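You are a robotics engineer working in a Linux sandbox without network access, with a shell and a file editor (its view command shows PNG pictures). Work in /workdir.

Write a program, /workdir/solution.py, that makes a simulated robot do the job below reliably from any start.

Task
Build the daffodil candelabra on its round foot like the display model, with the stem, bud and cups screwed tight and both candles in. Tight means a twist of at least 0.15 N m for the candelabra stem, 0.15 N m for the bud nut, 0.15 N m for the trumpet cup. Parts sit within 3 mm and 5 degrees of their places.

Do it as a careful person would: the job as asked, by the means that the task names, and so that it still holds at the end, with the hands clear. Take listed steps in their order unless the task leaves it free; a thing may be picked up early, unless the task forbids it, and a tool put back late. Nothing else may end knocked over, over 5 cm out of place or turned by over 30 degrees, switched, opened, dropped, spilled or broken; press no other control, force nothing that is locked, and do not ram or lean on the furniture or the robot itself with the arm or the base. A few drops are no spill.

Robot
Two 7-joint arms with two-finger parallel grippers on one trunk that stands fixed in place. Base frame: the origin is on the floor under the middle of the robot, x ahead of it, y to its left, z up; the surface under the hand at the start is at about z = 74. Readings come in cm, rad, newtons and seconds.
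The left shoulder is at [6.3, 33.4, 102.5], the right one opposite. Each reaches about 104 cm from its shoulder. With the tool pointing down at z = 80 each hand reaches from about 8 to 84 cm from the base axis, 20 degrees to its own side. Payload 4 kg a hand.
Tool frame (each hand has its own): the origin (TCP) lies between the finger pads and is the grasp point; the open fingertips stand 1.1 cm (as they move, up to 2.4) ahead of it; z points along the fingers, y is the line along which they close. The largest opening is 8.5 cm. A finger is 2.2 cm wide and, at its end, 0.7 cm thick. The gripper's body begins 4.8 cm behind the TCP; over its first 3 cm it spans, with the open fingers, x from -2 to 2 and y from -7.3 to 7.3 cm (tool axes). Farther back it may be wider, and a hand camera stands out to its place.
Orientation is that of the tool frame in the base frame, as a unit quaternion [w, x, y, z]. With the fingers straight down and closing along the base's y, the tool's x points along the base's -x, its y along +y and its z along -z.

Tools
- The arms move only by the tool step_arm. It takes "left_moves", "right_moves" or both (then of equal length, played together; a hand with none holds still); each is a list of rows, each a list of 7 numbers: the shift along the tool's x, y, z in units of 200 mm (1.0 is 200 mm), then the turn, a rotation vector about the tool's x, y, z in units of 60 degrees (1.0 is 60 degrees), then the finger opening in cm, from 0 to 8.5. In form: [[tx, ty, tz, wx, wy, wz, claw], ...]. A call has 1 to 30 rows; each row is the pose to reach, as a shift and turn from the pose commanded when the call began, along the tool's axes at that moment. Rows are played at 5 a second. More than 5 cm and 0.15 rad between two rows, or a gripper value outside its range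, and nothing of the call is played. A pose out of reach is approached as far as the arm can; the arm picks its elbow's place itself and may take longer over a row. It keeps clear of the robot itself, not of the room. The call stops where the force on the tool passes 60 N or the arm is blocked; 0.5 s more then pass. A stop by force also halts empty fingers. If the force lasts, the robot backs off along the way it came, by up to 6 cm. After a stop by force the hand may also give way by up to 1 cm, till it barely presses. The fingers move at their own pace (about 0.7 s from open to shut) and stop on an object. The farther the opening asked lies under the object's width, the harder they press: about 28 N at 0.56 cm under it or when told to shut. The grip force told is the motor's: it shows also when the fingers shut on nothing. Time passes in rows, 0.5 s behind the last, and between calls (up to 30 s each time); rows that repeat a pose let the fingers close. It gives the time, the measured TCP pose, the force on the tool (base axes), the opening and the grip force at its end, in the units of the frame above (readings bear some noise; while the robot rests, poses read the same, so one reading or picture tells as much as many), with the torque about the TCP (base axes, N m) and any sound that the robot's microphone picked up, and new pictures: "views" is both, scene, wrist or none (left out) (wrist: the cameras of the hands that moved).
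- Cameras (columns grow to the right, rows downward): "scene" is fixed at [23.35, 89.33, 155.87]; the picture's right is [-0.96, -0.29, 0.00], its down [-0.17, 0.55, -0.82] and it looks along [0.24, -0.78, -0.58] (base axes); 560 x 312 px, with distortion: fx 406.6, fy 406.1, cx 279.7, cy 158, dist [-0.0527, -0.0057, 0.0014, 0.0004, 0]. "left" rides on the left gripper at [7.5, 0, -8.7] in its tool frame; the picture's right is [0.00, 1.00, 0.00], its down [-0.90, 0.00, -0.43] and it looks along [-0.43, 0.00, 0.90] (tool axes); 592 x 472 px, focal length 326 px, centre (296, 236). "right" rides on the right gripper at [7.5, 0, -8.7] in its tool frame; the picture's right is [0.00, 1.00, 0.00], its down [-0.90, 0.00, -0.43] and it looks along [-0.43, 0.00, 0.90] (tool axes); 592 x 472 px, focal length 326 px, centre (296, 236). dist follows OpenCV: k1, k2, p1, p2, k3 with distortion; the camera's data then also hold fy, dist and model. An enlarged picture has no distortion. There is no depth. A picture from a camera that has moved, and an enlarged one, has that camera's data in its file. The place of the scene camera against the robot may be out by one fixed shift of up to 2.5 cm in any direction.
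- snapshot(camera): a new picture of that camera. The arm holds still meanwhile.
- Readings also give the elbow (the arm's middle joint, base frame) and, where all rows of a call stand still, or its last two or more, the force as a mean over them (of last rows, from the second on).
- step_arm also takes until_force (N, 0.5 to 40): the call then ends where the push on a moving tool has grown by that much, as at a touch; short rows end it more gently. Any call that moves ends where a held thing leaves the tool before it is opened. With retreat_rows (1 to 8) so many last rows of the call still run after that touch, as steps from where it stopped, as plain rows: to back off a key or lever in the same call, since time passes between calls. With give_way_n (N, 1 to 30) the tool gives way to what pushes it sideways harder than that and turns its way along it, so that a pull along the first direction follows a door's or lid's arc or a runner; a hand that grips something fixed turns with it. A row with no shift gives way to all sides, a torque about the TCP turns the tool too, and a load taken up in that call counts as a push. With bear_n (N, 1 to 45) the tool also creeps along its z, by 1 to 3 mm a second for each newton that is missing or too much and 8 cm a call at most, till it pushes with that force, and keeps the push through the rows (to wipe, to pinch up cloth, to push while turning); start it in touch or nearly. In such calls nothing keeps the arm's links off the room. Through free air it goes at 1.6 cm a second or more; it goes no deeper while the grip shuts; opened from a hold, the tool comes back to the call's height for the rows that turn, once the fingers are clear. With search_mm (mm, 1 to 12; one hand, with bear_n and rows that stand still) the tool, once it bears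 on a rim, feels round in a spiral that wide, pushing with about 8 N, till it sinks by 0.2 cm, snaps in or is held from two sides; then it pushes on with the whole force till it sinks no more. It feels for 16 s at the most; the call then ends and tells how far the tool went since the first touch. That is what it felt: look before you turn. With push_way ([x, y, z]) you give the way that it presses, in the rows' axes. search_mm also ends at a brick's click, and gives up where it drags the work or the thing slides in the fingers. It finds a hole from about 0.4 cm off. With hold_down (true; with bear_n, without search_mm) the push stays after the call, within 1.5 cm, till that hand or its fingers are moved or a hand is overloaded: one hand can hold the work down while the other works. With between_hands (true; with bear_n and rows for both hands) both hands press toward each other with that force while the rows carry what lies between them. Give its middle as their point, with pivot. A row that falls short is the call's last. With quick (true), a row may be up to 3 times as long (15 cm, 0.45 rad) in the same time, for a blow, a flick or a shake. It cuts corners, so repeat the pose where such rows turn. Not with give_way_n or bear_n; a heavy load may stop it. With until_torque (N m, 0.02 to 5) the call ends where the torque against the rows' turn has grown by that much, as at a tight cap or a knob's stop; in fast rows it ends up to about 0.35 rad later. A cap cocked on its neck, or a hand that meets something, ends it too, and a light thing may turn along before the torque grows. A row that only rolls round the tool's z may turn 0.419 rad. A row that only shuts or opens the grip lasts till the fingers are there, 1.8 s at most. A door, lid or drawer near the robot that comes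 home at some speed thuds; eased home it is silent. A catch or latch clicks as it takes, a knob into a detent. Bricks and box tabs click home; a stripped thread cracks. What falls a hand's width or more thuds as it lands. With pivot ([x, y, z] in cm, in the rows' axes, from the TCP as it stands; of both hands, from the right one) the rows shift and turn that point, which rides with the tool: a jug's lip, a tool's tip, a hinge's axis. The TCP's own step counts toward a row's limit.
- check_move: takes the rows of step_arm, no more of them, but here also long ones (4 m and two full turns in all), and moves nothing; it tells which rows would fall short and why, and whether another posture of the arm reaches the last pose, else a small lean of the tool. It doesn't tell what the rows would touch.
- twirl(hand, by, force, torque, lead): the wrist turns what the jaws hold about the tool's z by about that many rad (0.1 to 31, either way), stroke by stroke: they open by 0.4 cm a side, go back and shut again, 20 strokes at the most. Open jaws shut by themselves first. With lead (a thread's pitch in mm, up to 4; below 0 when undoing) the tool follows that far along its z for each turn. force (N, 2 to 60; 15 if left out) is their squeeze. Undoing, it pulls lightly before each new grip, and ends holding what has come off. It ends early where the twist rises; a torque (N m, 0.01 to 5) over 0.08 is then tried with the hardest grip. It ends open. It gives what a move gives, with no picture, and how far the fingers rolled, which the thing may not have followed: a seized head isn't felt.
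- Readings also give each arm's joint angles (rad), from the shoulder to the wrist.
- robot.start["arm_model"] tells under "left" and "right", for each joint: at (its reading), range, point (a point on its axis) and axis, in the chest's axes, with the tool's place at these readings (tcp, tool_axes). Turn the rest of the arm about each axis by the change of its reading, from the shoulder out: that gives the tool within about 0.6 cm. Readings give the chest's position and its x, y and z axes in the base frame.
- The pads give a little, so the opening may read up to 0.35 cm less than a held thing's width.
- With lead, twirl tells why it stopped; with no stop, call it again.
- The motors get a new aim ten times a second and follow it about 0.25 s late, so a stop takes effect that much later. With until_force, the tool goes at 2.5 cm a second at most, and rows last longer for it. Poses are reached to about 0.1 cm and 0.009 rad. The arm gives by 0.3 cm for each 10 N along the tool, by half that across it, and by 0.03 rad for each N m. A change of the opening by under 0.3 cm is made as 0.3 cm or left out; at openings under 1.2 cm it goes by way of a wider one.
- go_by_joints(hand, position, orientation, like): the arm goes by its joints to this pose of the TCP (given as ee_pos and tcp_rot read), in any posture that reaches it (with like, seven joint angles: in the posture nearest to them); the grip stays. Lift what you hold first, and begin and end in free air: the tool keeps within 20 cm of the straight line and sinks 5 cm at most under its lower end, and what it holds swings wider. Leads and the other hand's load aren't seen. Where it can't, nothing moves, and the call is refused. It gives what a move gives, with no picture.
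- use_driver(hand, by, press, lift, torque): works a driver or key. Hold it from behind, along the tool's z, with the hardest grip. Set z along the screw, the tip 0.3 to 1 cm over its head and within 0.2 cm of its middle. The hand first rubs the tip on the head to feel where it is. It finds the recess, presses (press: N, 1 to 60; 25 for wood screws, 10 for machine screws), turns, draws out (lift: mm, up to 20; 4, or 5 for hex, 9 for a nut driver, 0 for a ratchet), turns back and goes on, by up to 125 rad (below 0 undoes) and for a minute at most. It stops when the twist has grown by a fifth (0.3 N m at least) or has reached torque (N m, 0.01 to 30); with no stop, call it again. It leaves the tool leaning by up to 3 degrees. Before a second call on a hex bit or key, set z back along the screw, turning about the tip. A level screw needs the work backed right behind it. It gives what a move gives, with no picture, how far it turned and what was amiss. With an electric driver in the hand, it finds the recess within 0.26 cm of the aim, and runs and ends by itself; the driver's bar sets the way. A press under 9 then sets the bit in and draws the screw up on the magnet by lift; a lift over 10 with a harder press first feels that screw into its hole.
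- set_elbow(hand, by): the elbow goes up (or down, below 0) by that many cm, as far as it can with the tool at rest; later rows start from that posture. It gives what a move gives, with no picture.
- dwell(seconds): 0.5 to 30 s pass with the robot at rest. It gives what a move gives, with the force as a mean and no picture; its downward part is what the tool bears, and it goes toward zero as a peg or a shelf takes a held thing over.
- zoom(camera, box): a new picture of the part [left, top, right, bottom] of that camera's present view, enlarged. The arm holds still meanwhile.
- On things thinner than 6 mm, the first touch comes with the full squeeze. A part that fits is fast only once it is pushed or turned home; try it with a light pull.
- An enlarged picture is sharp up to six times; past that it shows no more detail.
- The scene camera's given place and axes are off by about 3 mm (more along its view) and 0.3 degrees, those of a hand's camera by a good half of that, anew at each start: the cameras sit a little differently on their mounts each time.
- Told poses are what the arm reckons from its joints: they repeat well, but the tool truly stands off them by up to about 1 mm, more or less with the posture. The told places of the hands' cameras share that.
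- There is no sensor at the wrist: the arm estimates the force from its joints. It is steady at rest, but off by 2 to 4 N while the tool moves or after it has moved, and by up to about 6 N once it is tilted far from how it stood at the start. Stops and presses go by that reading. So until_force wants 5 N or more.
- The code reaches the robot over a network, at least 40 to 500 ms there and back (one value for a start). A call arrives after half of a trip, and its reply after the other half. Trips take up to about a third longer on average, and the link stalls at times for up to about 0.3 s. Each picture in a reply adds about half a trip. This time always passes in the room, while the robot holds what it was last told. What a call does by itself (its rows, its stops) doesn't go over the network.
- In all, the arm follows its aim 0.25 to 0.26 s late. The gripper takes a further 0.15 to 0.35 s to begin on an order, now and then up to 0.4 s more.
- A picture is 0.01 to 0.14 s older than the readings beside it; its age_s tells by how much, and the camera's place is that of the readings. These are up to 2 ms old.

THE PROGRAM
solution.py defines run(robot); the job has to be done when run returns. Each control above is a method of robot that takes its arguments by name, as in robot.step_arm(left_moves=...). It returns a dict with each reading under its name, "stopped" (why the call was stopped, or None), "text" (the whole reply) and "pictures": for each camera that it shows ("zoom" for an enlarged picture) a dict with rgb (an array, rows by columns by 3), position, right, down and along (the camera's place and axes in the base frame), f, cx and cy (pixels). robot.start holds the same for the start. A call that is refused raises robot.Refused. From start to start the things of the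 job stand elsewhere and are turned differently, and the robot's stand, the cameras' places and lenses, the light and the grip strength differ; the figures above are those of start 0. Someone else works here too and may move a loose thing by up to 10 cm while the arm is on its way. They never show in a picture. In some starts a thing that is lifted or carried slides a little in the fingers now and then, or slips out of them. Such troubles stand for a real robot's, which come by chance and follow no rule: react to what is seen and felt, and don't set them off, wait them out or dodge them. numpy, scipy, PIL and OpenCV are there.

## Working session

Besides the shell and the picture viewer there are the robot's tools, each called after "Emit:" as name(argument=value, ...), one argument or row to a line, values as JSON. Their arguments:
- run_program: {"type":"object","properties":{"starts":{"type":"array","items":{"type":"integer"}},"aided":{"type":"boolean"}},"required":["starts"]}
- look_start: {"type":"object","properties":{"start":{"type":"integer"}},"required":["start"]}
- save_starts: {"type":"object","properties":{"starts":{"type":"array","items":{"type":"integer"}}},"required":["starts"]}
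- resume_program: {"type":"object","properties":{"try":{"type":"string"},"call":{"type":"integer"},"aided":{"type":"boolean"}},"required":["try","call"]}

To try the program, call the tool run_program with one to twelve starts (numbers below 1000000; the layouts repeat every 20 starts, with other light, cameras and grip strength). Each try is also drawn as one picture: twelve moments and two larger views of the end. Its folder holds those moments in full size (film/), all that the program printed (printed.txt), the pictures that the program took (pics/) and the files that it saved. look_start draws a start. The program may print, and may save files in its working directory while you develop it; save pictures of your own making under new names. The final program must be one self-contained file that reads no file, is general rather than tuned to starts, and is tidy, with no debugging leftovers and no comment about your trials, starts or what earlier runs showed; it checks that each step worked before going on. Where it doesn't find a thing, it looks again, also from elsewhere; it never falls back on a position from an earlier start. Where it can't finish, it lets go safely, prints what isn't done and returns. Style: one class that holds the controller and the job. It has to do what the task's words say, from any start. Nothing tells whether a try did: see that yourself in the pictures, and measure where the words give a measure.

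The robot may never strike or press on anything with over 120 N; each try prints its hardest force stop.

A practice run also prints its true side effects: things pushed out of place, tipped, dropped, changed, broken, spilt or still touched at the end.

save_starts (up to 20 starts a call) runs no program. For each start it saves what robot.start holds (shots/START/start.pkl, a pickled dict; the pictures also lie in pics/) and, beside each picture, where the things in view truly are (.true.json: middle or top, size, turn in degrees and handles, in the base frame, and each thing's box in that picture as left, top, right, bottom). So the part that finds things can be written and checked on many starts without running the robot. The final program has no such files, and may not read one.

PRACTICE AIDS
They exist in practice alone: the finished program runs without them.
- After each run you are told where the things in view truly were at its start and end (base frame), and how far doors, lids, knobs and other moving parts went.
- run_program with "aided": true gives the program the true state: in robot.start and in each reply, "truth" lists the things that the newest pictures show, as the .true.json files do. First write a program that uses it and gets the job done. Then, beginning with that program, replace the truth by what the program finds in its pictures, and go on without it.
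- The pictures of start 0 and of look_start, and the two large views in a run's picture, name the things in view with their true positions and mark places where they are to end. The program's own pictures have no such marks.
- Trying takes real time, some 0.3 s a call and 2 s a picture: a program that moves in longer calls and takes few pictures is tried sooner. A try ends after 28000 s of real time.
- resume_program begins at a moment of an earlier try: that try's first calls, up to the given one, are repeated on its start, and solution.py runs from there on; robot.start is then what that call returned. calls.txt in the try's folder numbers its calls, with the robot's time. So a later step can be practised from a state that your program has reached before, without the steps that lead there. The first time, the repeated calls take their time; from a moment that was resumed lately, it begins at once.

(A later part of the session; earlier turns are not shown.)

View /workdir/runs/027_start142/film.png

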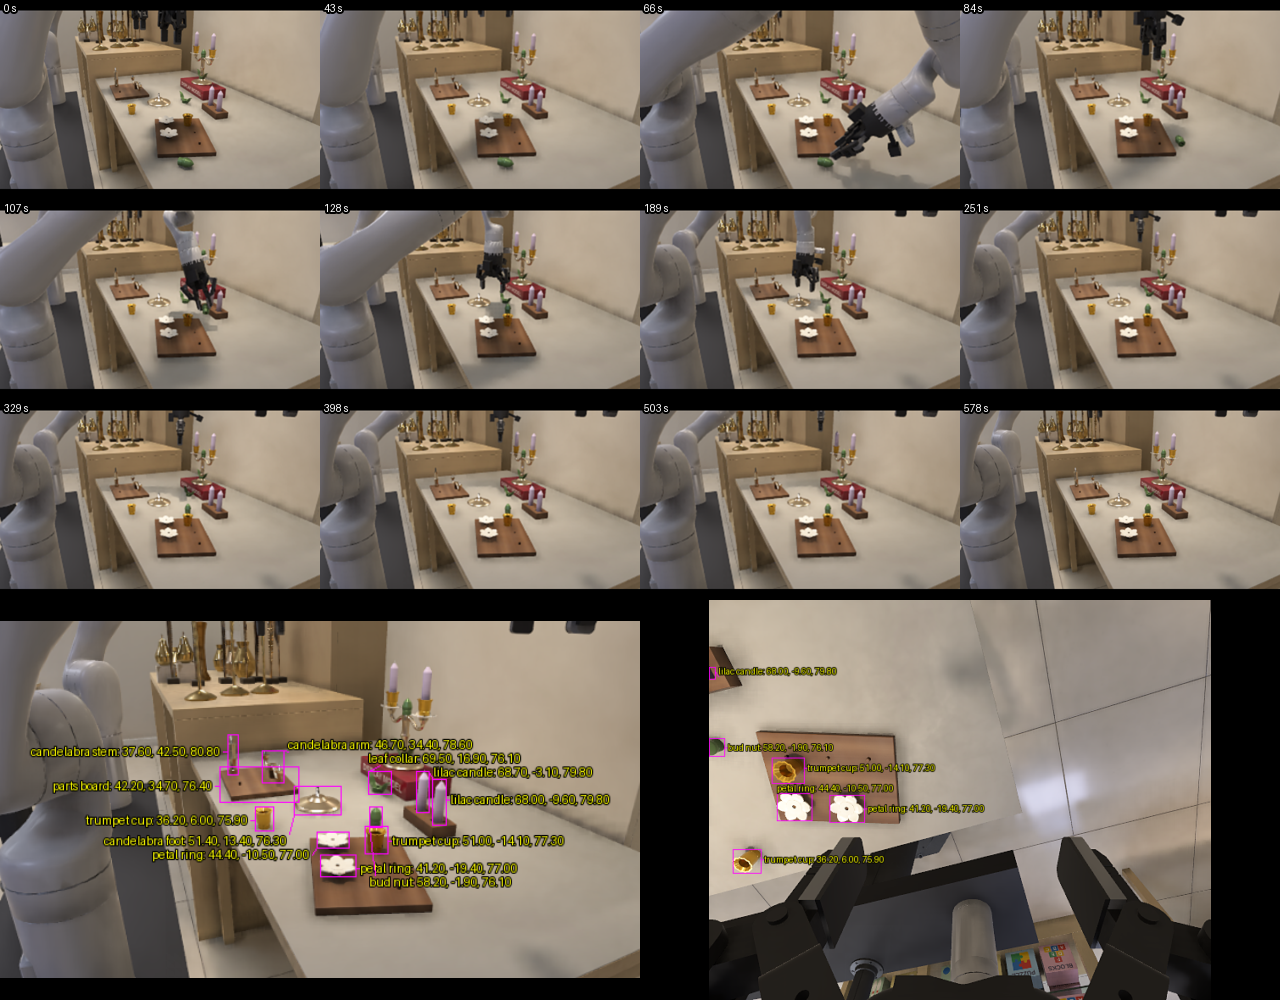

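```bash
cd /workdir && pkill -f drops.py; grep "stroke ->\|screw ->\|persist" runs/027_start157/log.txt | awk '/install cup 1/,/install petals 2/' | cut -c1-110 | tail -9;  grep "stroke ->\|screw ->\|persist" runs/027_start158/log.txt | awk '/install bud/,/install petals 1/' | cut -c1-110 | tail -14; cat dev/tight.py; grep -n "collar" runs/027_start142/log.txt | cut -c1-170 | sed -n 1,24p; ls runs/027_start142/ck*
```

```text
 892.2 #560   stroke -> 150 twist -0.04 gentle False holder [49.76 -4.9  77.03] F[-0.5, 7.2, 25.9] w6.28 cpu0.
 900.6 #564   stroke -> 150 twist 0.09 gentle False holder [49.77 -4.92 77.03] F[-0.2, 7.3, 26.1] w6.32 cpu0.0
 908.5 #568   stroke -> 151 twist 0.05 gentle False holder [49.78 -4.94 77.04] F[0.4, 6.3, 25.4] w6.32 cpu0.0
 916.1 #572   stroke -> 120 twist 0.26 gentle False holder [49.78 -4.95 77.04] F[0.7, 6.1, 25.4] w6.32 cpu0.0
 926.0 #577   stroke -> 66 twist -0.01 gentle True holder [49.79 -4.97 77.04] F[0.7, 5.7, 25.5] w6.32 cpu0.0
 931.7 #582   stroke -> 10 twist 0.33 gentle True holder [49.79 -4.97 77.04] F[0.6, 5.7, 25.5] w6.28 cpu0.0
 937.7 #587   stroke -> 6 twist 0.21 gentle True holder [49.79 -4.98 77.04] F[1.0, 5.2, 25.1] w6.28 cpu0.0
 951.5 #594  screw -> True turned 1104 cpu1.2
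 957.8 #603 persist =========== install petals 2
 773.8 #412   stroke -> 150 twist 0.03 gentle False holder [45.96 13.28 76.96] F[-0.8, -1.9, 25.1] w6.19 cpu0.
 783.0 #416   stroke -> 150 twist -0.02 gentle False holder [45.96 13.28 76.96] F[-0.5, -2.3, 25.8] w6.19 cpu0
 792.9 #420   stroke -> 150 twist 0.01 gentle False holder [45.97 13.27 76.96] F[-0.3, -2.9, 26.1] w6.19 cpu0.
 803.3 #425   stroke -> 150 twist 0.06 gentle False holder [45.97 13.27 76.96] F[-1.4, -2.7, 25.6] w6.16 cpu0.
 817.8 #430   stroke -> 87 twist 0.15 gentle True holder [46.   13.28 76.96] F[-0.4, -3.5, 26.7] w6.16 cpu0.0
 825.6 #436   stroke -> 8 twist 0.14 gentle True holder [46.   13.29 76.96] F[-0.7, -3.1, 26.2] w6.16 cpu0.0
 833.1 #441   stroke -> 15 twist 0.18 gentle True holder [46.   13.29 76.96] F[0.0, -2.7, 26.2] w6.16 cpu0.0
 841.2 #447   stroke -> 11 twist 0.20 gentle True holder [46.   13.3  76.97] F[-0.4, -2.8, 26.0] w6.16 cpu0.0
 849.4 #453   stroke -> 8 twist 0.17 gentle True holder [46.01 13.31 76.98] F[0.2, -2.5, 26.1] w6.16 cpu0.0
 857.8 #459   stroke -> 14 twist 0.19 gentle True holder [46.01 13.32 76.97] F[-0.4, -2.7, 26.1] w6.16 cpu0.0
 864.9 #464   stroke -> 11 twist 0.11 gentle True holder [46.01 13.32 76.97] F[0.1, -1.4, 25.1] w6.16 cpu0.0
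 872.2 #469   stroke -> 15 twist 0.11 gentle True holder [46.01 13.32 76.97] F[-0.6, -1.8, 25.1] w6.16 cpu0.0
 890.9 #476  screw -> True turned 2272 cpu1.5
 897.7 #485 persist =========== install petals 1
"""past-seat angles and drift from an aided run"""
import sys,glob,pickle,re,numpy as np
N={'foot':'candelabra foot','collar':'leaf collar','stem':'candelabra stem','arm':'candelabra arm','bud':'bud nut','cup':'trumpet cup'}
def get(tr,k,near=None):
    c=[t for t in tr if t['name']==N[k] and (near is None or np.linalg.norm(np.array(t['centre'][:2])-near[:2])<3.5)]
    return c[0] if c else None
for r in sys.argv[1:]:
    fs=sorted(glob.glob(r+'/v*.pkl')); V=[(f.split('/')[-1],pickle.load(open(f,'rb'))) for f in fs]; V=[(f,d) for f,d in V if d['truth']]
    out=[]
    for name,base in(('stem','foot'),('bud','stem'),('cup 1','arm'),('cup 2','arm')):
        k=name.split()[0]; idx=[i for i,(f,d) in enumerate(V) if f.endswith('screw_'+name.replace(' ','')+'.pkl')]
        if not idx: continue
        def rel(i,step):
            while 0<=i<len(V):
                d=V[i][1]; a=get(d['truth'],k,d['poses'][name][:3,3]); b=get(d['truth'],base); f=get(d['truth'],'foot'); m=get(d['truth'],'arm'); c=get(d['truth'],'collar')
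                if a and b and f and c and m or (a and b and f and k=='stem'): return a['yaw']-b['yaw'],np.array(f['centre'][:2]),f['yaw'],(m['yaw']-c['yaw']) if k!='stem' else 0
                i+=step
        a=rel(idx[0]-1,-1); b=rel(idx[-1]+1,1); e=rel(len(V)-1,-1)
        if not b: continue
        w=lambda x:(x+180)%360-180
        out.append(f"{name}: past {-w(b[0]-a[0]):3.0f}/{-w(e[0]-a[0]):3.0f} foot {np.linalg.norm(b[1]-a[1]):.1f},{w(b[2]-a[2]):3.0f} arm {w(b[3]-a[3]):3.0f}")
    print(r[-7:].rjust(8),' | '.join(out))
16:  13.2 #19  spot -> collar [63.2   9.46 73.97] y-88 t0.6 cpu1.1
114: 158.3 #108 persist =========== install collar
115: 158.3 #108  height_on_seat collar v27 (checkpoint 108)
117: 158.3 #108  find collar v27
118: 158.3 #108   plan_fetch -> collar left [63.19  9.43 76.57] y92 l1 for_seat True sure True w3.0 cpu0.4
121: 193.1 #114    best_fit -> collar sup 0.39 of 1 cpu0.1
122: 193.1 #114    best_fit -> collar sup 0.39 of 2 cpu0.1
123: 193.1 #114    best_fit -> collar sup 0.39 of 5 cpu0.3
124: 193.1 #114   match -> collar None  cpu24.6
127: 222.8 #120    best_fit -> collar sup 0.91 of 1 cpu0.0
128: 222.8 #120   spot -> collar [69.57 17.11 73.95] y-89 t0.5 cpu0.5
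129: 222.8 #120   plan_fetch -> collar None cpu10.1
132: 237.5 #126    best_fit -> collar sup 0.83 of 1 cpu0.0
133: 237.5 #126    best_fit -> collar sup 0.83 of 2 cpu0.1
134: 237.5 #126   match -> collar [69.56 17.14 73.85] y-89 t0.5 ERR[ 0.06  0.23 -0.15] true [69.5, 16.9, 76.1] y91.0 t0 cpu1.5
135: 237.5 #126  plan_fetch -> collar None cpu10.3
137: 252.4 #128  height_on_seat collar v33 (checkpoint 128)
139: 252.4 #128  find collar v33
140: 252.4 #128   plan_fetch -> collar None cpu9.5
143: 264.9 #134    best_fit -> collar sup 0.71 of 1 cpu0.1
144: 264.9 #134    best_fit -> collar sup 0.72 of 3 cpu0.2
145: 264.9 #134   match -> collar [69.48 17.05 73.46] y91 t0.8 ERR[-0.02  0.12 -0.54] true [69.5, 16.9, 76.1] y91.0 t0 cpu2.0
146: 264.9 #134  plan_fetch -> collar None cpu8.9
148: 278.1 #136  height_on_seat collar v35 (checkpoint 136)
runs/027_start142/ck0108.pkl
runs/027_start142/ck0128.pkl
runs/027_start142/ck0136.pkl
runs/027_start142/ck0144.pkl
runs/027_start142/ck0152.pkl
runs/027_start142/ck0160.pkl
runs/027_start142/ck0168.pkl
runs/027_start142/ck0176.pkl
runs/027_start142/ck0184.pkl
runs/027_start142/ck0192.pkl
runs/027_start142/ck0200.pkl
runs/027_start142/ck0208.pkl
runs/027_start142/ck0216.pkl
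runs/027_start142/ck0224.pkl
```

```bash
cd /workdir && ls && wc -l src/*.py && cat build.sh && ls dev runs | head -150
```

```text
build.sh
build_aided.sh
dev
pics
runs
shots
solution.py
src
src_bak_014
src_bak_018
src_bak_021
src_bak_022
src_bak_026
start0
view
  197 src/10_geometry.py
  210 src/20_parts.py
  234 src/30_vision.py
  536 src/50_control.py
  637 src/60_job.py
 1814 total
cd /workdir; cat src/*.py > dev/final.py; if [ "$1" = final ]; then cp dev/final.py solution.py; else cat dev/final.py dev/logger.py $1 > solution.py; fi
dev:
G.pkl
MT.pkl
P.json
base0.py
chk_mount.py
ck.py
col.py
dbg1.py
dbg2.py
drops.py
e1.py
elb.py
fake.py
final.py
groups.py
job_aided.py
joint.py
layouts.py
lg.sh
logger.py
mkresume.py
mont.py
ov.py
pk.py
rect.py
res.py
shapes.py
solution_aided_v1.py
src_v1
stock0.pkl
stock1.pkl
stock10.pkl
stock11.pkl
stock12.pkl
stock13.pkl
stock14.pkl
stock15.pkl
stock16.pkl
stock17.pkl
stock18.pkl
stock19.pkl
stock2.pkl
stock3.pkl
stock4.pkl
stock5.pkl
stock6.pkl
stock7.pkl
stock8.pkl
stock9.pkl
sub.py
summ.py
t_asm.py
t_elbow.py
t_flip.py
t_lying.py
t_match.py
t_search.py
t_stock.py
tight.py
top.py
vis.py
yaws.py

runs:
002_start3
003_start10
004_start3
005_start3
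006_start10
006_start11
006_start12
007_start1
007_start11
007_start2
007_start3
007_start7
007_start9
008_start1
008_start11
008_start2
008_start7
009_start20
009_start21
009_start22
009_start23
009_start24
009_start25
009_start26
009_start27
009_start28
009_start29
010_start30
010_start31
010_start32
010_start33
010_start34
010_start35
010_start36
010_start37
010_start38
010_start39
011_start9
012_start1
012_start11
012_start7
013_start1
014_start0
014_start1
014_start10
014_start11
014_start14
014_start17
014_start2
014_start3
014_start4
014_start5
014_start6
014_start9
015_start10
016_start9
017_start9
018_start10
018_start12
018_start13
018_start15
018_start16
018_start17
018_start18
018_start19
018_start5
018_start7
018_start8
018_start9
019_start9
020_start9
021_start100
021_start101
021_start102
021_start103
021_start104
021_start105
021_start106
021_start108
021_start109
021_start111
021_start113
021_start117
022_start107
022_start110
```

```bash
cd /workdir && cat src/10_geometry.py src/20_parts.py
```

```text
"""Build the daffodil candelabra on its foot. Lengths in cm, angles in rad."""
from contextlib import suppress
from copy import copy
from itertools import islice, product
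from types import SimpleNamespace

import cv2
import numpy as np
from numpy.linalg import inv as inverse
from scipy.spatial.transform import Rotation

TABLE = 74.0
HANDS = ("left", "right")
SIDE = {"left": 1, "right": -1}
OTHER = {"left": "right", "right": "left"}
UP = np.array([0.0, 0.0, 1.0])
FINGERS_DOWN = np.diag([-1.0, 1.0, -1.0])
WIDE_OPEN = 8.5


# ---------------------------------------------------------------- poses

def unit(v):
    return v / np.maximum(np.linalg.norm(v, axis=-1, keepdims=True), 1e-9)


def wrap(angle, period=2 * np.pi):
    return (angle + period / 2) % period - period / 2


def level(angle):
    return np.array([np.cos(angle), np.sin(angle), 0.0])


def bearing(v):
    return float(np.arctan2(v[1], v[0]))


def turn(rotvec):
    return cv2.Rodrigues(np.array(rotvec, float))[0]


def rotvec_of(axes):
    return Rotation.from_matrix(axes).as_rotvec()


def pose(position=(0, 0, 0), axes=None):
    out = np.eye(4)
    out[:3, 3] = position
    if axes is not None:
        out[:3, :3] = axes
    return out


def upright(position, yaw=0.0):
    return pose(position, turn(yaw * UP))


def place(frame, points):
    return np.asarray(points, float) @ frame[:3, :3].T + frame[:3, 3]


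def shifted(frame, shift):
    return pose(frame[:3, 3] + shift, frame[:3, :3])


def swing(a, b):
    """The shortest rotation vector that takes direction a to direction b."""
    axis = np.cross(a, b)
    return unit(axis) * np.arctan2(np.linalg.norm(axis), a @ b)


def between(start, goal, stride):
    """Poses on the straight way to a goal, near enough to each other to be rows."""
    shift, rotvec = goal[:3, 3] - start[:3, 3], rotvec_of(goal[:3, :3] @ start[:3, :3].T)
    count = int(max(np.linalg.norm(shift) / stride, np.linalg.norm(rotvec) / 0.14)) + 1
    return [pose(start[:3, 3] + share * shift, turn(share * rotvec) @ start[:3, :3])
            for share in np.arange(1, count + 1) / count]


def tilt_of(frame):
    return float(np.arccos(np.clip(frame[2, 2], -1, 1)))


def tool_pose(position, yaw, lean=(0, 0, 0)):
    """Fingers down, turned by yaw, then leaned by a level rotation vector."""
    return pose(position, turn(lean) @ turn(yaw * UP) @ FINGERS_DOWN)


def yaw_and_lean(tool):
    lean = swing(-UP, tool[:3, 2])
    return bearing(turn(-lean) @ -tool[:3, 0]), lean


# ---------------------------------------------------------------- the arms

WRIST_LENGTH = 31.0
ARM_REACH = 72.0
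BEHIND_FINGERS = [2, 3, 6, 7, 8, 9, 10, 11, 12, 13]  # rows of hand_boxes


def arm_chain(start, hand):
    model = start["arm_model"][hand]
    chest = pose(start["chest position"], np.array(start["chest axes"]).T)
    return SimpleNamespace(
        side=SIDE[hand], at=np.array(model["at"]), limits=np.array(model["range"]),
        points=place(chest, model["point"]), axes=unit(np.array(model["axis"]) @ chest[:3, :3].T),
        tool=chest @ pose(model["tcp"], np.array(model["tool_axes"]).T))


def forward(chain, joints):
    """The tool's pose and each joint's point and axis."""
    axes, shift, points, ways = np.eye(3), np.zeros(3), [], []
    for point, axis, angle in zip(chain.points, chain.axes, joints - chain.at):
        points.append(axes @ point + shift)
        ways.append(axes @ axis)
        axes = axes @ turn(axis * angle)
        shift = points[-1] - axes @ point
    return pose(shift, axes) @ chain.tool, np.array(points), np.array(ways)


def to_wrist(chain, tool):
    """From the shoulder to the wrist's middle."""
    return tool[:3, 3] - WRIST_LENGTH * tool[:3, 2] - chain.points[1]


def wrist_roll(chain, tool):
    """Roughly the last joint's angle with the elbow up; clockwise from above is positive."""
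    return wrap(bearing(to_wrist(chain, tool)) + np.pi - yaw_and_lean(tool)[0])


def elbow_up_joints(chain, tool):
    """Joint angles that reach a pose with the elbow up and room to spare, or None."""
    wrist = to_wrist(chain, tool)
    if not 30 < np.linalg.norm(wrist) < ARM_REACH:
        return None
    joints = np.array([-chain.side * bearing(wrist), 0.6, 0, 1.3, 0, 1.2,
                       chain.side * wrist_roll(chain, tool)])
    free = [0, 1, 3, 4, 5, 6]
    for _ in range(20):
        now, points, ways = forward(chain, joints)
        error = np.r_[(tool[:3, 3] - now[:3, 3]) / 30, rotvec_of(tool[:3, :3] @ now[:3, :3].T)]
        if np.linalg.norm(error) < 5e-3:
            joints = wrap(joints)
            inside = np.all((joints > chain.limits[:, 0] + 0.15) & (joints < chain.limits[:, 1] - 0.15))
            return joints if inside and joints[5] > 0.3 else None
        jacobian = np.c_[np.cross(ways, now[:3, 3] - points) / 30, ways].T[:, free]
        step = np.linalg.solve(jacobian.T @ jacobian + 1e-3 * np.eye(6), jacobian.T @ error)
        joints[free] += step * min(1, 0.6 / np.abs(step).max())
    return None


def fingertip(opening):
    """How far the fingertips stand ahead of the TCP."""
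    return 2.43 - 5.7 * (1 - np.sqrt(1 - ((opening / 2 - 0.55) / 5.7) ** 2))


def hand_boxes(opening):
    """The hand in the tool frame, as rows of low corner, high corner and rounding."""
    half, tip = opening / 2, fingertip(opening)
    finger = np.array([[-1.1, half, tip - 3.75, 1.1, half + 0.7, tip, 0],
                       [-1.1, half + 0.6, tip - 3.75, 1.1, half + 1.3, tip - 0.6, 0],
                       [-1.5, half, tip - 5.2, 1.5, half + 3.6, tip - 3.75, 0],
                       [-1.9, 0.6 * half, tip - 6.8, 1.9, 5.3 + 0.52 * half, tip - 5.2, 0]])
    mirrored = finger[:, [0, 4, 2, 3, 1, 5, 6]] * [1, -1, 1, 1, -1, 1, 1]
    spread = 6.4 + 0.12 * opening
    body = [[-2.0, -spread, -9.5, 2.0, spread, -4.7, 0],
            [0, 0, -22, 0, 0, -11.5, 3.9],
            [0, 0, -33, 0, 0, -26, 5.0],
            [3.7, -1.6, -11.8, 9.9, 1.6, -7.9, 0],
            [3.5, -4.7, -16, 8.0, 4.7, -13.4, 0],
            [-5.5, -1.7, -12, -3.5, 1.7, -7.9, 0]]
    return np.vstack([finger, mirrored, body])


def clearance(tool, boxes, points, enough=2.5):
    """The least distance from a hand's boxes to the table and to the points, as far as it matters."""
    low, high, rounding = (np.float32(part.T[..., None]) for part in (boxes[:, :3], boxes[:, 3:6], boxes[:, 6]))
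    lowest = np.minimum(boxes[:, :3] * tool[2, :3], boxes[:, 3:6] * tool[2, :3]).sum(1) - boxes[:, 6] + tool[2, 3]
    local = np.float32(tool[:3, :3].T @ points.T - (tool[:3, 3] @ tool[:3, :3])[:, None])
    near = np.all((local > (low - rounding).min(1) - enough) & (local < (high + rounding).max(1) + enough), axis=0)
    local = np.compress(near, local, axis=1)[:, None]
    outside = np.maximum(low - local, local - high)
    gaps = np.sqrt(np.sum(np.maximum(outside, 0) ** 2, axis=0)) + np.minimum(outside.max(0), 0) - rounding
    return float(min(lowest.min() - TABLE, gaps.min(initial=enough)))


def box_points(low, high, spacing=1.0):
    """Points on the faces of a box."""
    ticks = [np.linspace(a, b, max(2, int((b - a) / spacing) + 2)) for a, b in zip(low, high)]
    grid = np.stack(np.meshgrid(*ticks, indexing="ij"), -1).reshape(-1, 3)
    return grid[np.any((grid == low) | (grid == high), axis=1)]


def hand_points(opening):
    return np.vstack([box_points(box[:3] - 0.85 * box[6], box[3:6] + 0.85 * box[6], 1.6)
                      for box in hand_boxes(opening)])


# ---------------------------------------------------------------- shapes
# A part's frame lies in the middle of its underside, z up along its axis, x along its length.
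# A shape is made of skins; a skin is a row of rings of points. A ring given twice is a crisp edge.

def turned(outline, at=(0, 0, 0), count=36):
    """A skin from an outline of radius and height that runs from below, round the outside, to the top."""
    angles = np.arange(count) * 2 * np.pi / count
    return np.array([np.c_[radius * np.cos(angles), radius * np.sin(angles), np.zeros(count) + height] + at
                     for radius, height in outline])


def swept(path, section):
    """A skin along a path of x, z, half width and half thickness."""
    path = np.array(path, float)
    along = unit(np.gradient(path[:, :2], axis=0))
    return np.array([[(x - dz * thick * up, wide * aside, z + dx * thick * up) for aside, up in section]
                     for (x, z, wide, thick), (dx, dz) in zip(path, along)])


def block(low, high):
    corners = np.array([[low[0], low[1]], [high[0], low[1]], [high[0], high[1]], [low[0], high[1]]])
    middle = np.tile(corners.mean(0), (4, 1))
    return np.array([np.c_[ring, np.full(4, z)] for ring, z in
                     ((middle, low[2]), (corners, low[2]), (corners, high[2]), (middle, high[2]))])


def both_ends(*skins):
    return [skin * flip for skin in skins for flip in ((1, 1, 1), (-1, -1, 1))]


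def stud(radius, base, top):
    return [(radius, base), (radius, top - 0.6 * radius), (radius - 0.09, top), (0, top)]


def washer(bore, radius, height):
    return turned([(bore, height / 2), (bore, 0), (radius, 0), (radius, height), (bore, height), (bore, height / 2)])


def mesh_of(skins):
    """The faces of the skins, and their edges, each with the normals of the faces at its sides."""
    faces, normals, edges, sides = [], [], [], []
    for rings in skins:
        beside = np.roll(rings, -1, 1)
        normal = unit(np.cross(beside[1:] - rings[:-1], rings[1:] - beside[:-1]))
        faces.append(np.stack([rings[:-1], beside[:-1], beside[1:], rings[1:]], 2).reshape(-1, 4, 3))
        normals.append(normal.reshape(-1, 3))
        edges += [np.stack([rings[1:-1], beside[1:-1]], 2), np.stack([rings[:-1], rings[1:]], 2)]
        sides += [np.stack([normal[:-1], normal[1:]], 2), np.stack([np.roll(normal, 1, 1), normal], 2)]
    edges, sides = (np.vstack([item.reshape(-1, 2, 3) for item in items]) for items in (edges, sides))
    faces = np.vstack(faces)
    centre = (faces.min((0, 1)) + faces.max((0, 1))) / 2
    return SimpleNamespace(faces=faces, normals=np.vstack(normals), edges=edges, sides=sides, centre=centre,
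                           radius=np.linalg.norm(faces - centre, axis=2).max(),
                           sharp=np.sum(sides[:, 0] * sides[:, 1], 1) < 0.75)


def cloud_of(mesh, spacing=0.5):
    """Points all over a mesh."""
    shares = np.linspace(0, 1, 30 if len(mesh.faces) < 500 else 14)
    u, v = (grid.reshape(-1, 1) for grid in np.meshgrid(shares, shares))
    points = (np.c_[(1 - u) * (1 - v), u * (1 - v), u * v, (1 - u) * v] @ mesh.faces).reshape(-1, 3)
    points = points[np.argsort(-np.linalg.norm(points - points.mean(0), axis=1))]
    cells = np.floor(points / spacing) @ (1e6, 1e3, 1)
    return points[np.sort(np.unique(cells, return_index=True)[1])]


def board(*pegs):
    return [block((-11.5, -8.5, 0), (11.5, 8.5, 1.4))] + [
        turned([(radius, 1.4), (radius, top), (0, top)], (x, y, 0), 8) for x, y, radius, top in pegs]


ROUND = [(np.cos(a), np.sin(a)) for a in np.arange(14) * 2 * np.pi / 14]
FLAT = [(1, -1), (1, 1), (-1, 1), (-1, -1)]
ARM_SPAN = 8.0
ARM_TUBE = [(1.41, 0.79), (2.5, 0.52), (3.34, 0.1), (4.27, -0.64), (5.0, -1.08), (5.9, -1.22), (6.8, -1.0),
            (7.43, -0.49), (7.92, 0.39)]
LEAF = [(1.5, 0.83, 0.6), (2.18, 1.26, 0.79), (2.73, 1.69, 0.88), (3.1, 2.22, 0.9), (3.65, 3.11, 0.75),
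        (4.18, 3.61, 0.55), (4.88, 3.89, 0.31), (5.62, 4.0, 0.05)]
LOBES = np.resize([3.12, 3.02, 2.86, 2.64, 2.48, 2.13, 2.48, 2.64, 2.86, 3.02], 60)
LOBE_RISE = np.resize([0.52, 0.57, 0.56, 0.56, 0.48, 0.4, 0.48, 0.56, 0.56, 0.57], 60)

SKINS = {
    "foot": [turned([(0, 0), (5.52, 0), (5.52, 0.38), (4.99, 0.87), (4.99, 0.87), (2.5, 1.55), (1.6, 2.37),
                     (1.6, 2.37)] + stud(0.39, 2.37, 4.7), count=48)],
    "collar": [washer(0.43, 1.475, 1.37), *both_ends(swept([(*spot, 0.05) for spot in LEAF], FLAT))],
    "stem": [turned([(0, 0), (1.14, 0), (1.14, 1.25), (0.94, 1.7), (0.94, 3.65), (1.26, 4.4), (0.94, 5.2),
                     (0.95, 8.1), (1.155, 8.5)] + stud(0.39, 8.5, 10.8))],
    "arm": [washer(0.42, 1.225, 1.44), *both_ends(
        swept([(x, z, 0.47, 0.47) for x, z in ARM_TUBE], ROUND),
        turned([(0, 0.4), (0.45, 0.4), (1.1, 1.52), (1.1, 2.1)] + stud(0.295, 2.1, 3.4), (ARM_SPAN, 0, 0), 24))],
    "bud": [turned([(0, 0), (1.145, 0), (1.145, 1.17), (1.145, 1.17), (1.325, 2.0), (0.905, 3.35), (0.09, 4.2),
                    (0, 4.2)])],
    "petals": [washer(0.335, 1.395, 0.42),
               turned([(1.3, 0.07), (LOBES, LOBE_RISE - 0.1), (LOBES, LOBE_RISE), (1.3, 0.27)], count=60)],
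    "cup": [turned([(0, 0), (1.24, 0), (1.24, 1.0), (1.46, 1.4), (1.45, 3.2), (np.resize([1.945, 1.78], 24), 3.8),
                    (np.resize([1.675, 1.535], 24), 3.8), (1.08, 3.3), (1.08, 3.3), (1.08, 1.3), (0, 1.3)], count=24)],
    "candle": [turned([(0, 0), (1.04, 0), (1.04, 8.72), (0.3, 10.0), (0.07, 10.0), (0.07, 10.7), (0, 10.7)])],
    "board": board(),
    "stem board": board((0, 4.5, 0.9, 3.7), (-7.5, -5, 0.35, 2.3), (3.5, -5, 0.35, 2.7)),
    "petal board": board((-7, -4.5, 0.9, 2.6), (2.5, -4.5, 0.9, 2.6), *[(x, 4.5, 0.25, 2.2) for x in (-7, 0, 7)]),
    "candle block": [block((-6, -2.75, 0), (6, 2.75, 2.6))],
    "riser": [block((-13, -6.5, 0), (13, 6.5, 5))],
    "model": [block((-5.6, -5.6, 5), (5.6, 5.6, 11)), block((-11.3, -3.2, 11), (11.3, 3.2, 32))],
}


def shape_of(skins, colour=None, middle=0.0, period=0.0, *rests):
    """middle: the height of a point on the axis; period: the turn after which the shape repeats, 0 if it is
    round; rests: ways to stand or lie, as tilt about x in degrees and lift over the ground."""
    mesh = mesh_of(skins)
    cloud = cloud_of(mesh, 0.5 if np.ptp(mesh.faces) < 20 else 0.9)
    rims = [np.linspace(a, b, int(np.linalg.norm(b - a) / 0.25)) for a, b in mesh.edges[mesh.sharp]
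            if np.linalg.norm(b - a) > 5 and 1 < a[2] == b[2] <= 5]
    return SimpleNamespace(mesh=mesh, cloud=cloud, solid=np.vstack([cloud, *rims]), colour=colour, period=period,
                           size=np.linalg.norm(cloud - middle * UP, axis=1).max(), middle=middle * UP, rests=rests)


# Colours are ranges of log(red / green) and log(blue / green), with the table's as zero.
GREEN, YELLOW, LILAC = ((-0.5, -0.7), (-0.1, -0.12)), ((0, -3), (0.7, -0.42)), ((-0.02, 0.1), (0.2, 0.4))
WHITE, BRASS = ((-0.2, -0.03), (0.02, 0.16)), ((0.02, -0.65), (0.45, -0.04))
WOOD, RED, MIXED = ((0.11, -0.3), (0.35, -0.06)), ((0.45, -0.1), (2, 0.5)), ((-9, -9), (9, 9))
SHAPES = {kind: shape_of(SKINS[kind], *looks) for kind, looks in {
    "foot": (BRASS, 1.5, 0, (0, 0)),
    "collar": (GREEN, 0.7, np.pi, (0, 0), (90, 0), (113, 0)),
    "stem": (BRASS, 5.0, 0, (0, 0), (91, 0)),
    "arm": (BRASS, 0.7, np.pi, (0, 0.6), (90, 0)),
    "bud": (GREEN, 2.0, 0, (0, 0), (85, 0), (107, 0)),
    "petals": (WHITE, 0.3, np.pi / 3, (0, 1.2), (0, 0), (180, 0)),
    "cup": (YELLOW, 2.0, np.pi / 6, (0, 0), (80, 0), (180, 0)),
    "candle": (LILAC, 5.0, 0, (0, 0.6), (90, 0)),
    "board": (WOOD, 1.4, np.pi, (0, 0)),
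    "stem board": (),
    "petal board": (),
    "candle block": (WOOD, 2.6, np.pi, (0, 0)),
    "riser": (RED, 5.0, np.pi, (0, 0)),
    "model": (),
}.items()}
BOARDS = {"stem board": {"arm": (0, 4.5), "stem": (-7.5, -5)},
          "petal board": {"petals 1": (-7, -4.5), "petals 2": (2.5, -4.5)}}
BOARD_SIZE = (11.5, 8.5, 1.4)


def kind_of(name):
    return name.rstrip(" 12")


def shape_named(name):
    return SHAPES[kind_of(name)]


def pad_skins():
    """The rubber pads and the plates behind them, in the tool frame, with the fingers wide open."""
    arc = np.radians([0, 22, 45, 68, 90])
    side = np.vstack([(1.1, -2.6), np.c_[0.62 + 0.48 * np.cos(arc), 0.68 + 0.48 * np.sin(arc)]])
    rim = np.vstack([side * (-1, 1), side[::-1]])
    middle = np.tile(rim.mean(0), (len(rim), 1))
    return both_ends(*[np.array([np.insert(ring, 1, y, axis=1) for ring, y in
                                 ((middle, inner), (rim, inner), (rim, outer), (middle, outer))])
                       for inner, outer in ((4.295, 4.45), (4.45, 4.96))])


def hand_mesh(opening):
    return mesh_of([block(box[:3] - 0.05, box[3:6] + 0.05) for box in hand_boxes(opening)[:8]])


# ---------------------------------------------------------------- grips and steps

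def grip(point, width, bite, yaws=None, skews=(0,), slope=0, tilt=0, cost=0.0):
    """Where the fingers meet a part and how far their tips go past that point. In degrees: yaws, the hand's turns
    about the part's axis, None for any; slope, how far the pinched faces are turned about the part's y; tilt, the
    least tilt of the part at which the grip is of use."""
    return SimpleNamespace(point=np.array(point, float), width=width, bite=bite, yaws=yaws, skews=skews,
                           slope=np.radians(slope), tilt=np.radians(tilt), cost=cost)


GRIPS = {
    "foot": [grip((0, 0, 3.7), 0.8, 1.0)],
    "collar": [grip((0, 0, 0.85), 3.0, 0.6, (0, 180), (0, 15, -15, 30, -30, 42, -42)),
               *[grip((end * 3.2, 0, 2.4), 0.55, 0.6, (90, 270), slope=end * 33, tilt=35, cost=6) for end in (1, -1)]],
    "stem": [grip((0, 0, 8.2), 2.3, 1.4)],
    "arm": [grip((0, 0, 0.8), 2.5, 0.8, (0, 180), (0, 15, -15)),
            *[grip((end * ARM_SPAN, 0, 1.8), 2.2, 0.7, (90, 270), tilt=35, cost=6) for end in (1, -1)]],
    "bud": [grip((0, 0, 2.0), 2.6, 1.0), grip((0, 0, 2.1), 4.1, 0.8, (90, 270), slope=90, tilt=35, cost=4)],
    "petals": [grip((0, 0, 0.4), 5.4, 0.8, range(0, 360, 60)),
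               grip((0, 0, 0.76), 5.4, 0.1, range(0, 360, 60), tilt=170, cost=-4)],
    "cup": [grip((0, 0, 2.8), 3.3, 1.0)],
    "candle": [grip((0, 0, 7.8), 2.1, 1.4)],
}


def step_of(base, at, tip, drop=0.0, turns=0, play=None):
    """A part's seat on its base; how far the stud's tip or the cup's rim lies above the seat; how far above it
    the part comes to rest on its thread; the turns from there to the seat; and how far it may be out of line."""
    return SimpleNamespace(base=base, at=np.array(at, float), tip=tip, drop=drop, turns=turns, play=play)


STEPS = {
    "collar": step_of("foot", (0, 0, 2.4), 2.3, play=0.17),
    "stem": step_of("foot", (0, 0, 3.8), 0.9, 0.38, 3),
    "arm": step_of("stem", (0, 0, 8.5), 2.3, play=0.045),
    "bud": step_of("stem", (0, 0, 10.0), 0.8, 0.6, 6),
    "petals 1": step_of("arm", (ARM_SPAN, 0, 2.1), 1.3, play=0.07),
    "cup 1": step_of("arm", (ARM_SPAN, 0, 2.5), 0.9, 0.3, 3),
    "petals 2": step_of("arm", (-ARM_SPAN, 0, 2.1), 1.3, play=0.07),
    "cup 2": step_of("arm", (-ARM_SPAN, 0, 2.5), 0.9, 0.3, 3),
    "candle 1": step_of("cup 1", (0, 0, 1.3), 2.5),
    "candle 2": step_of("cup 2", (0, 0, 1.3), 2.5),
}
```

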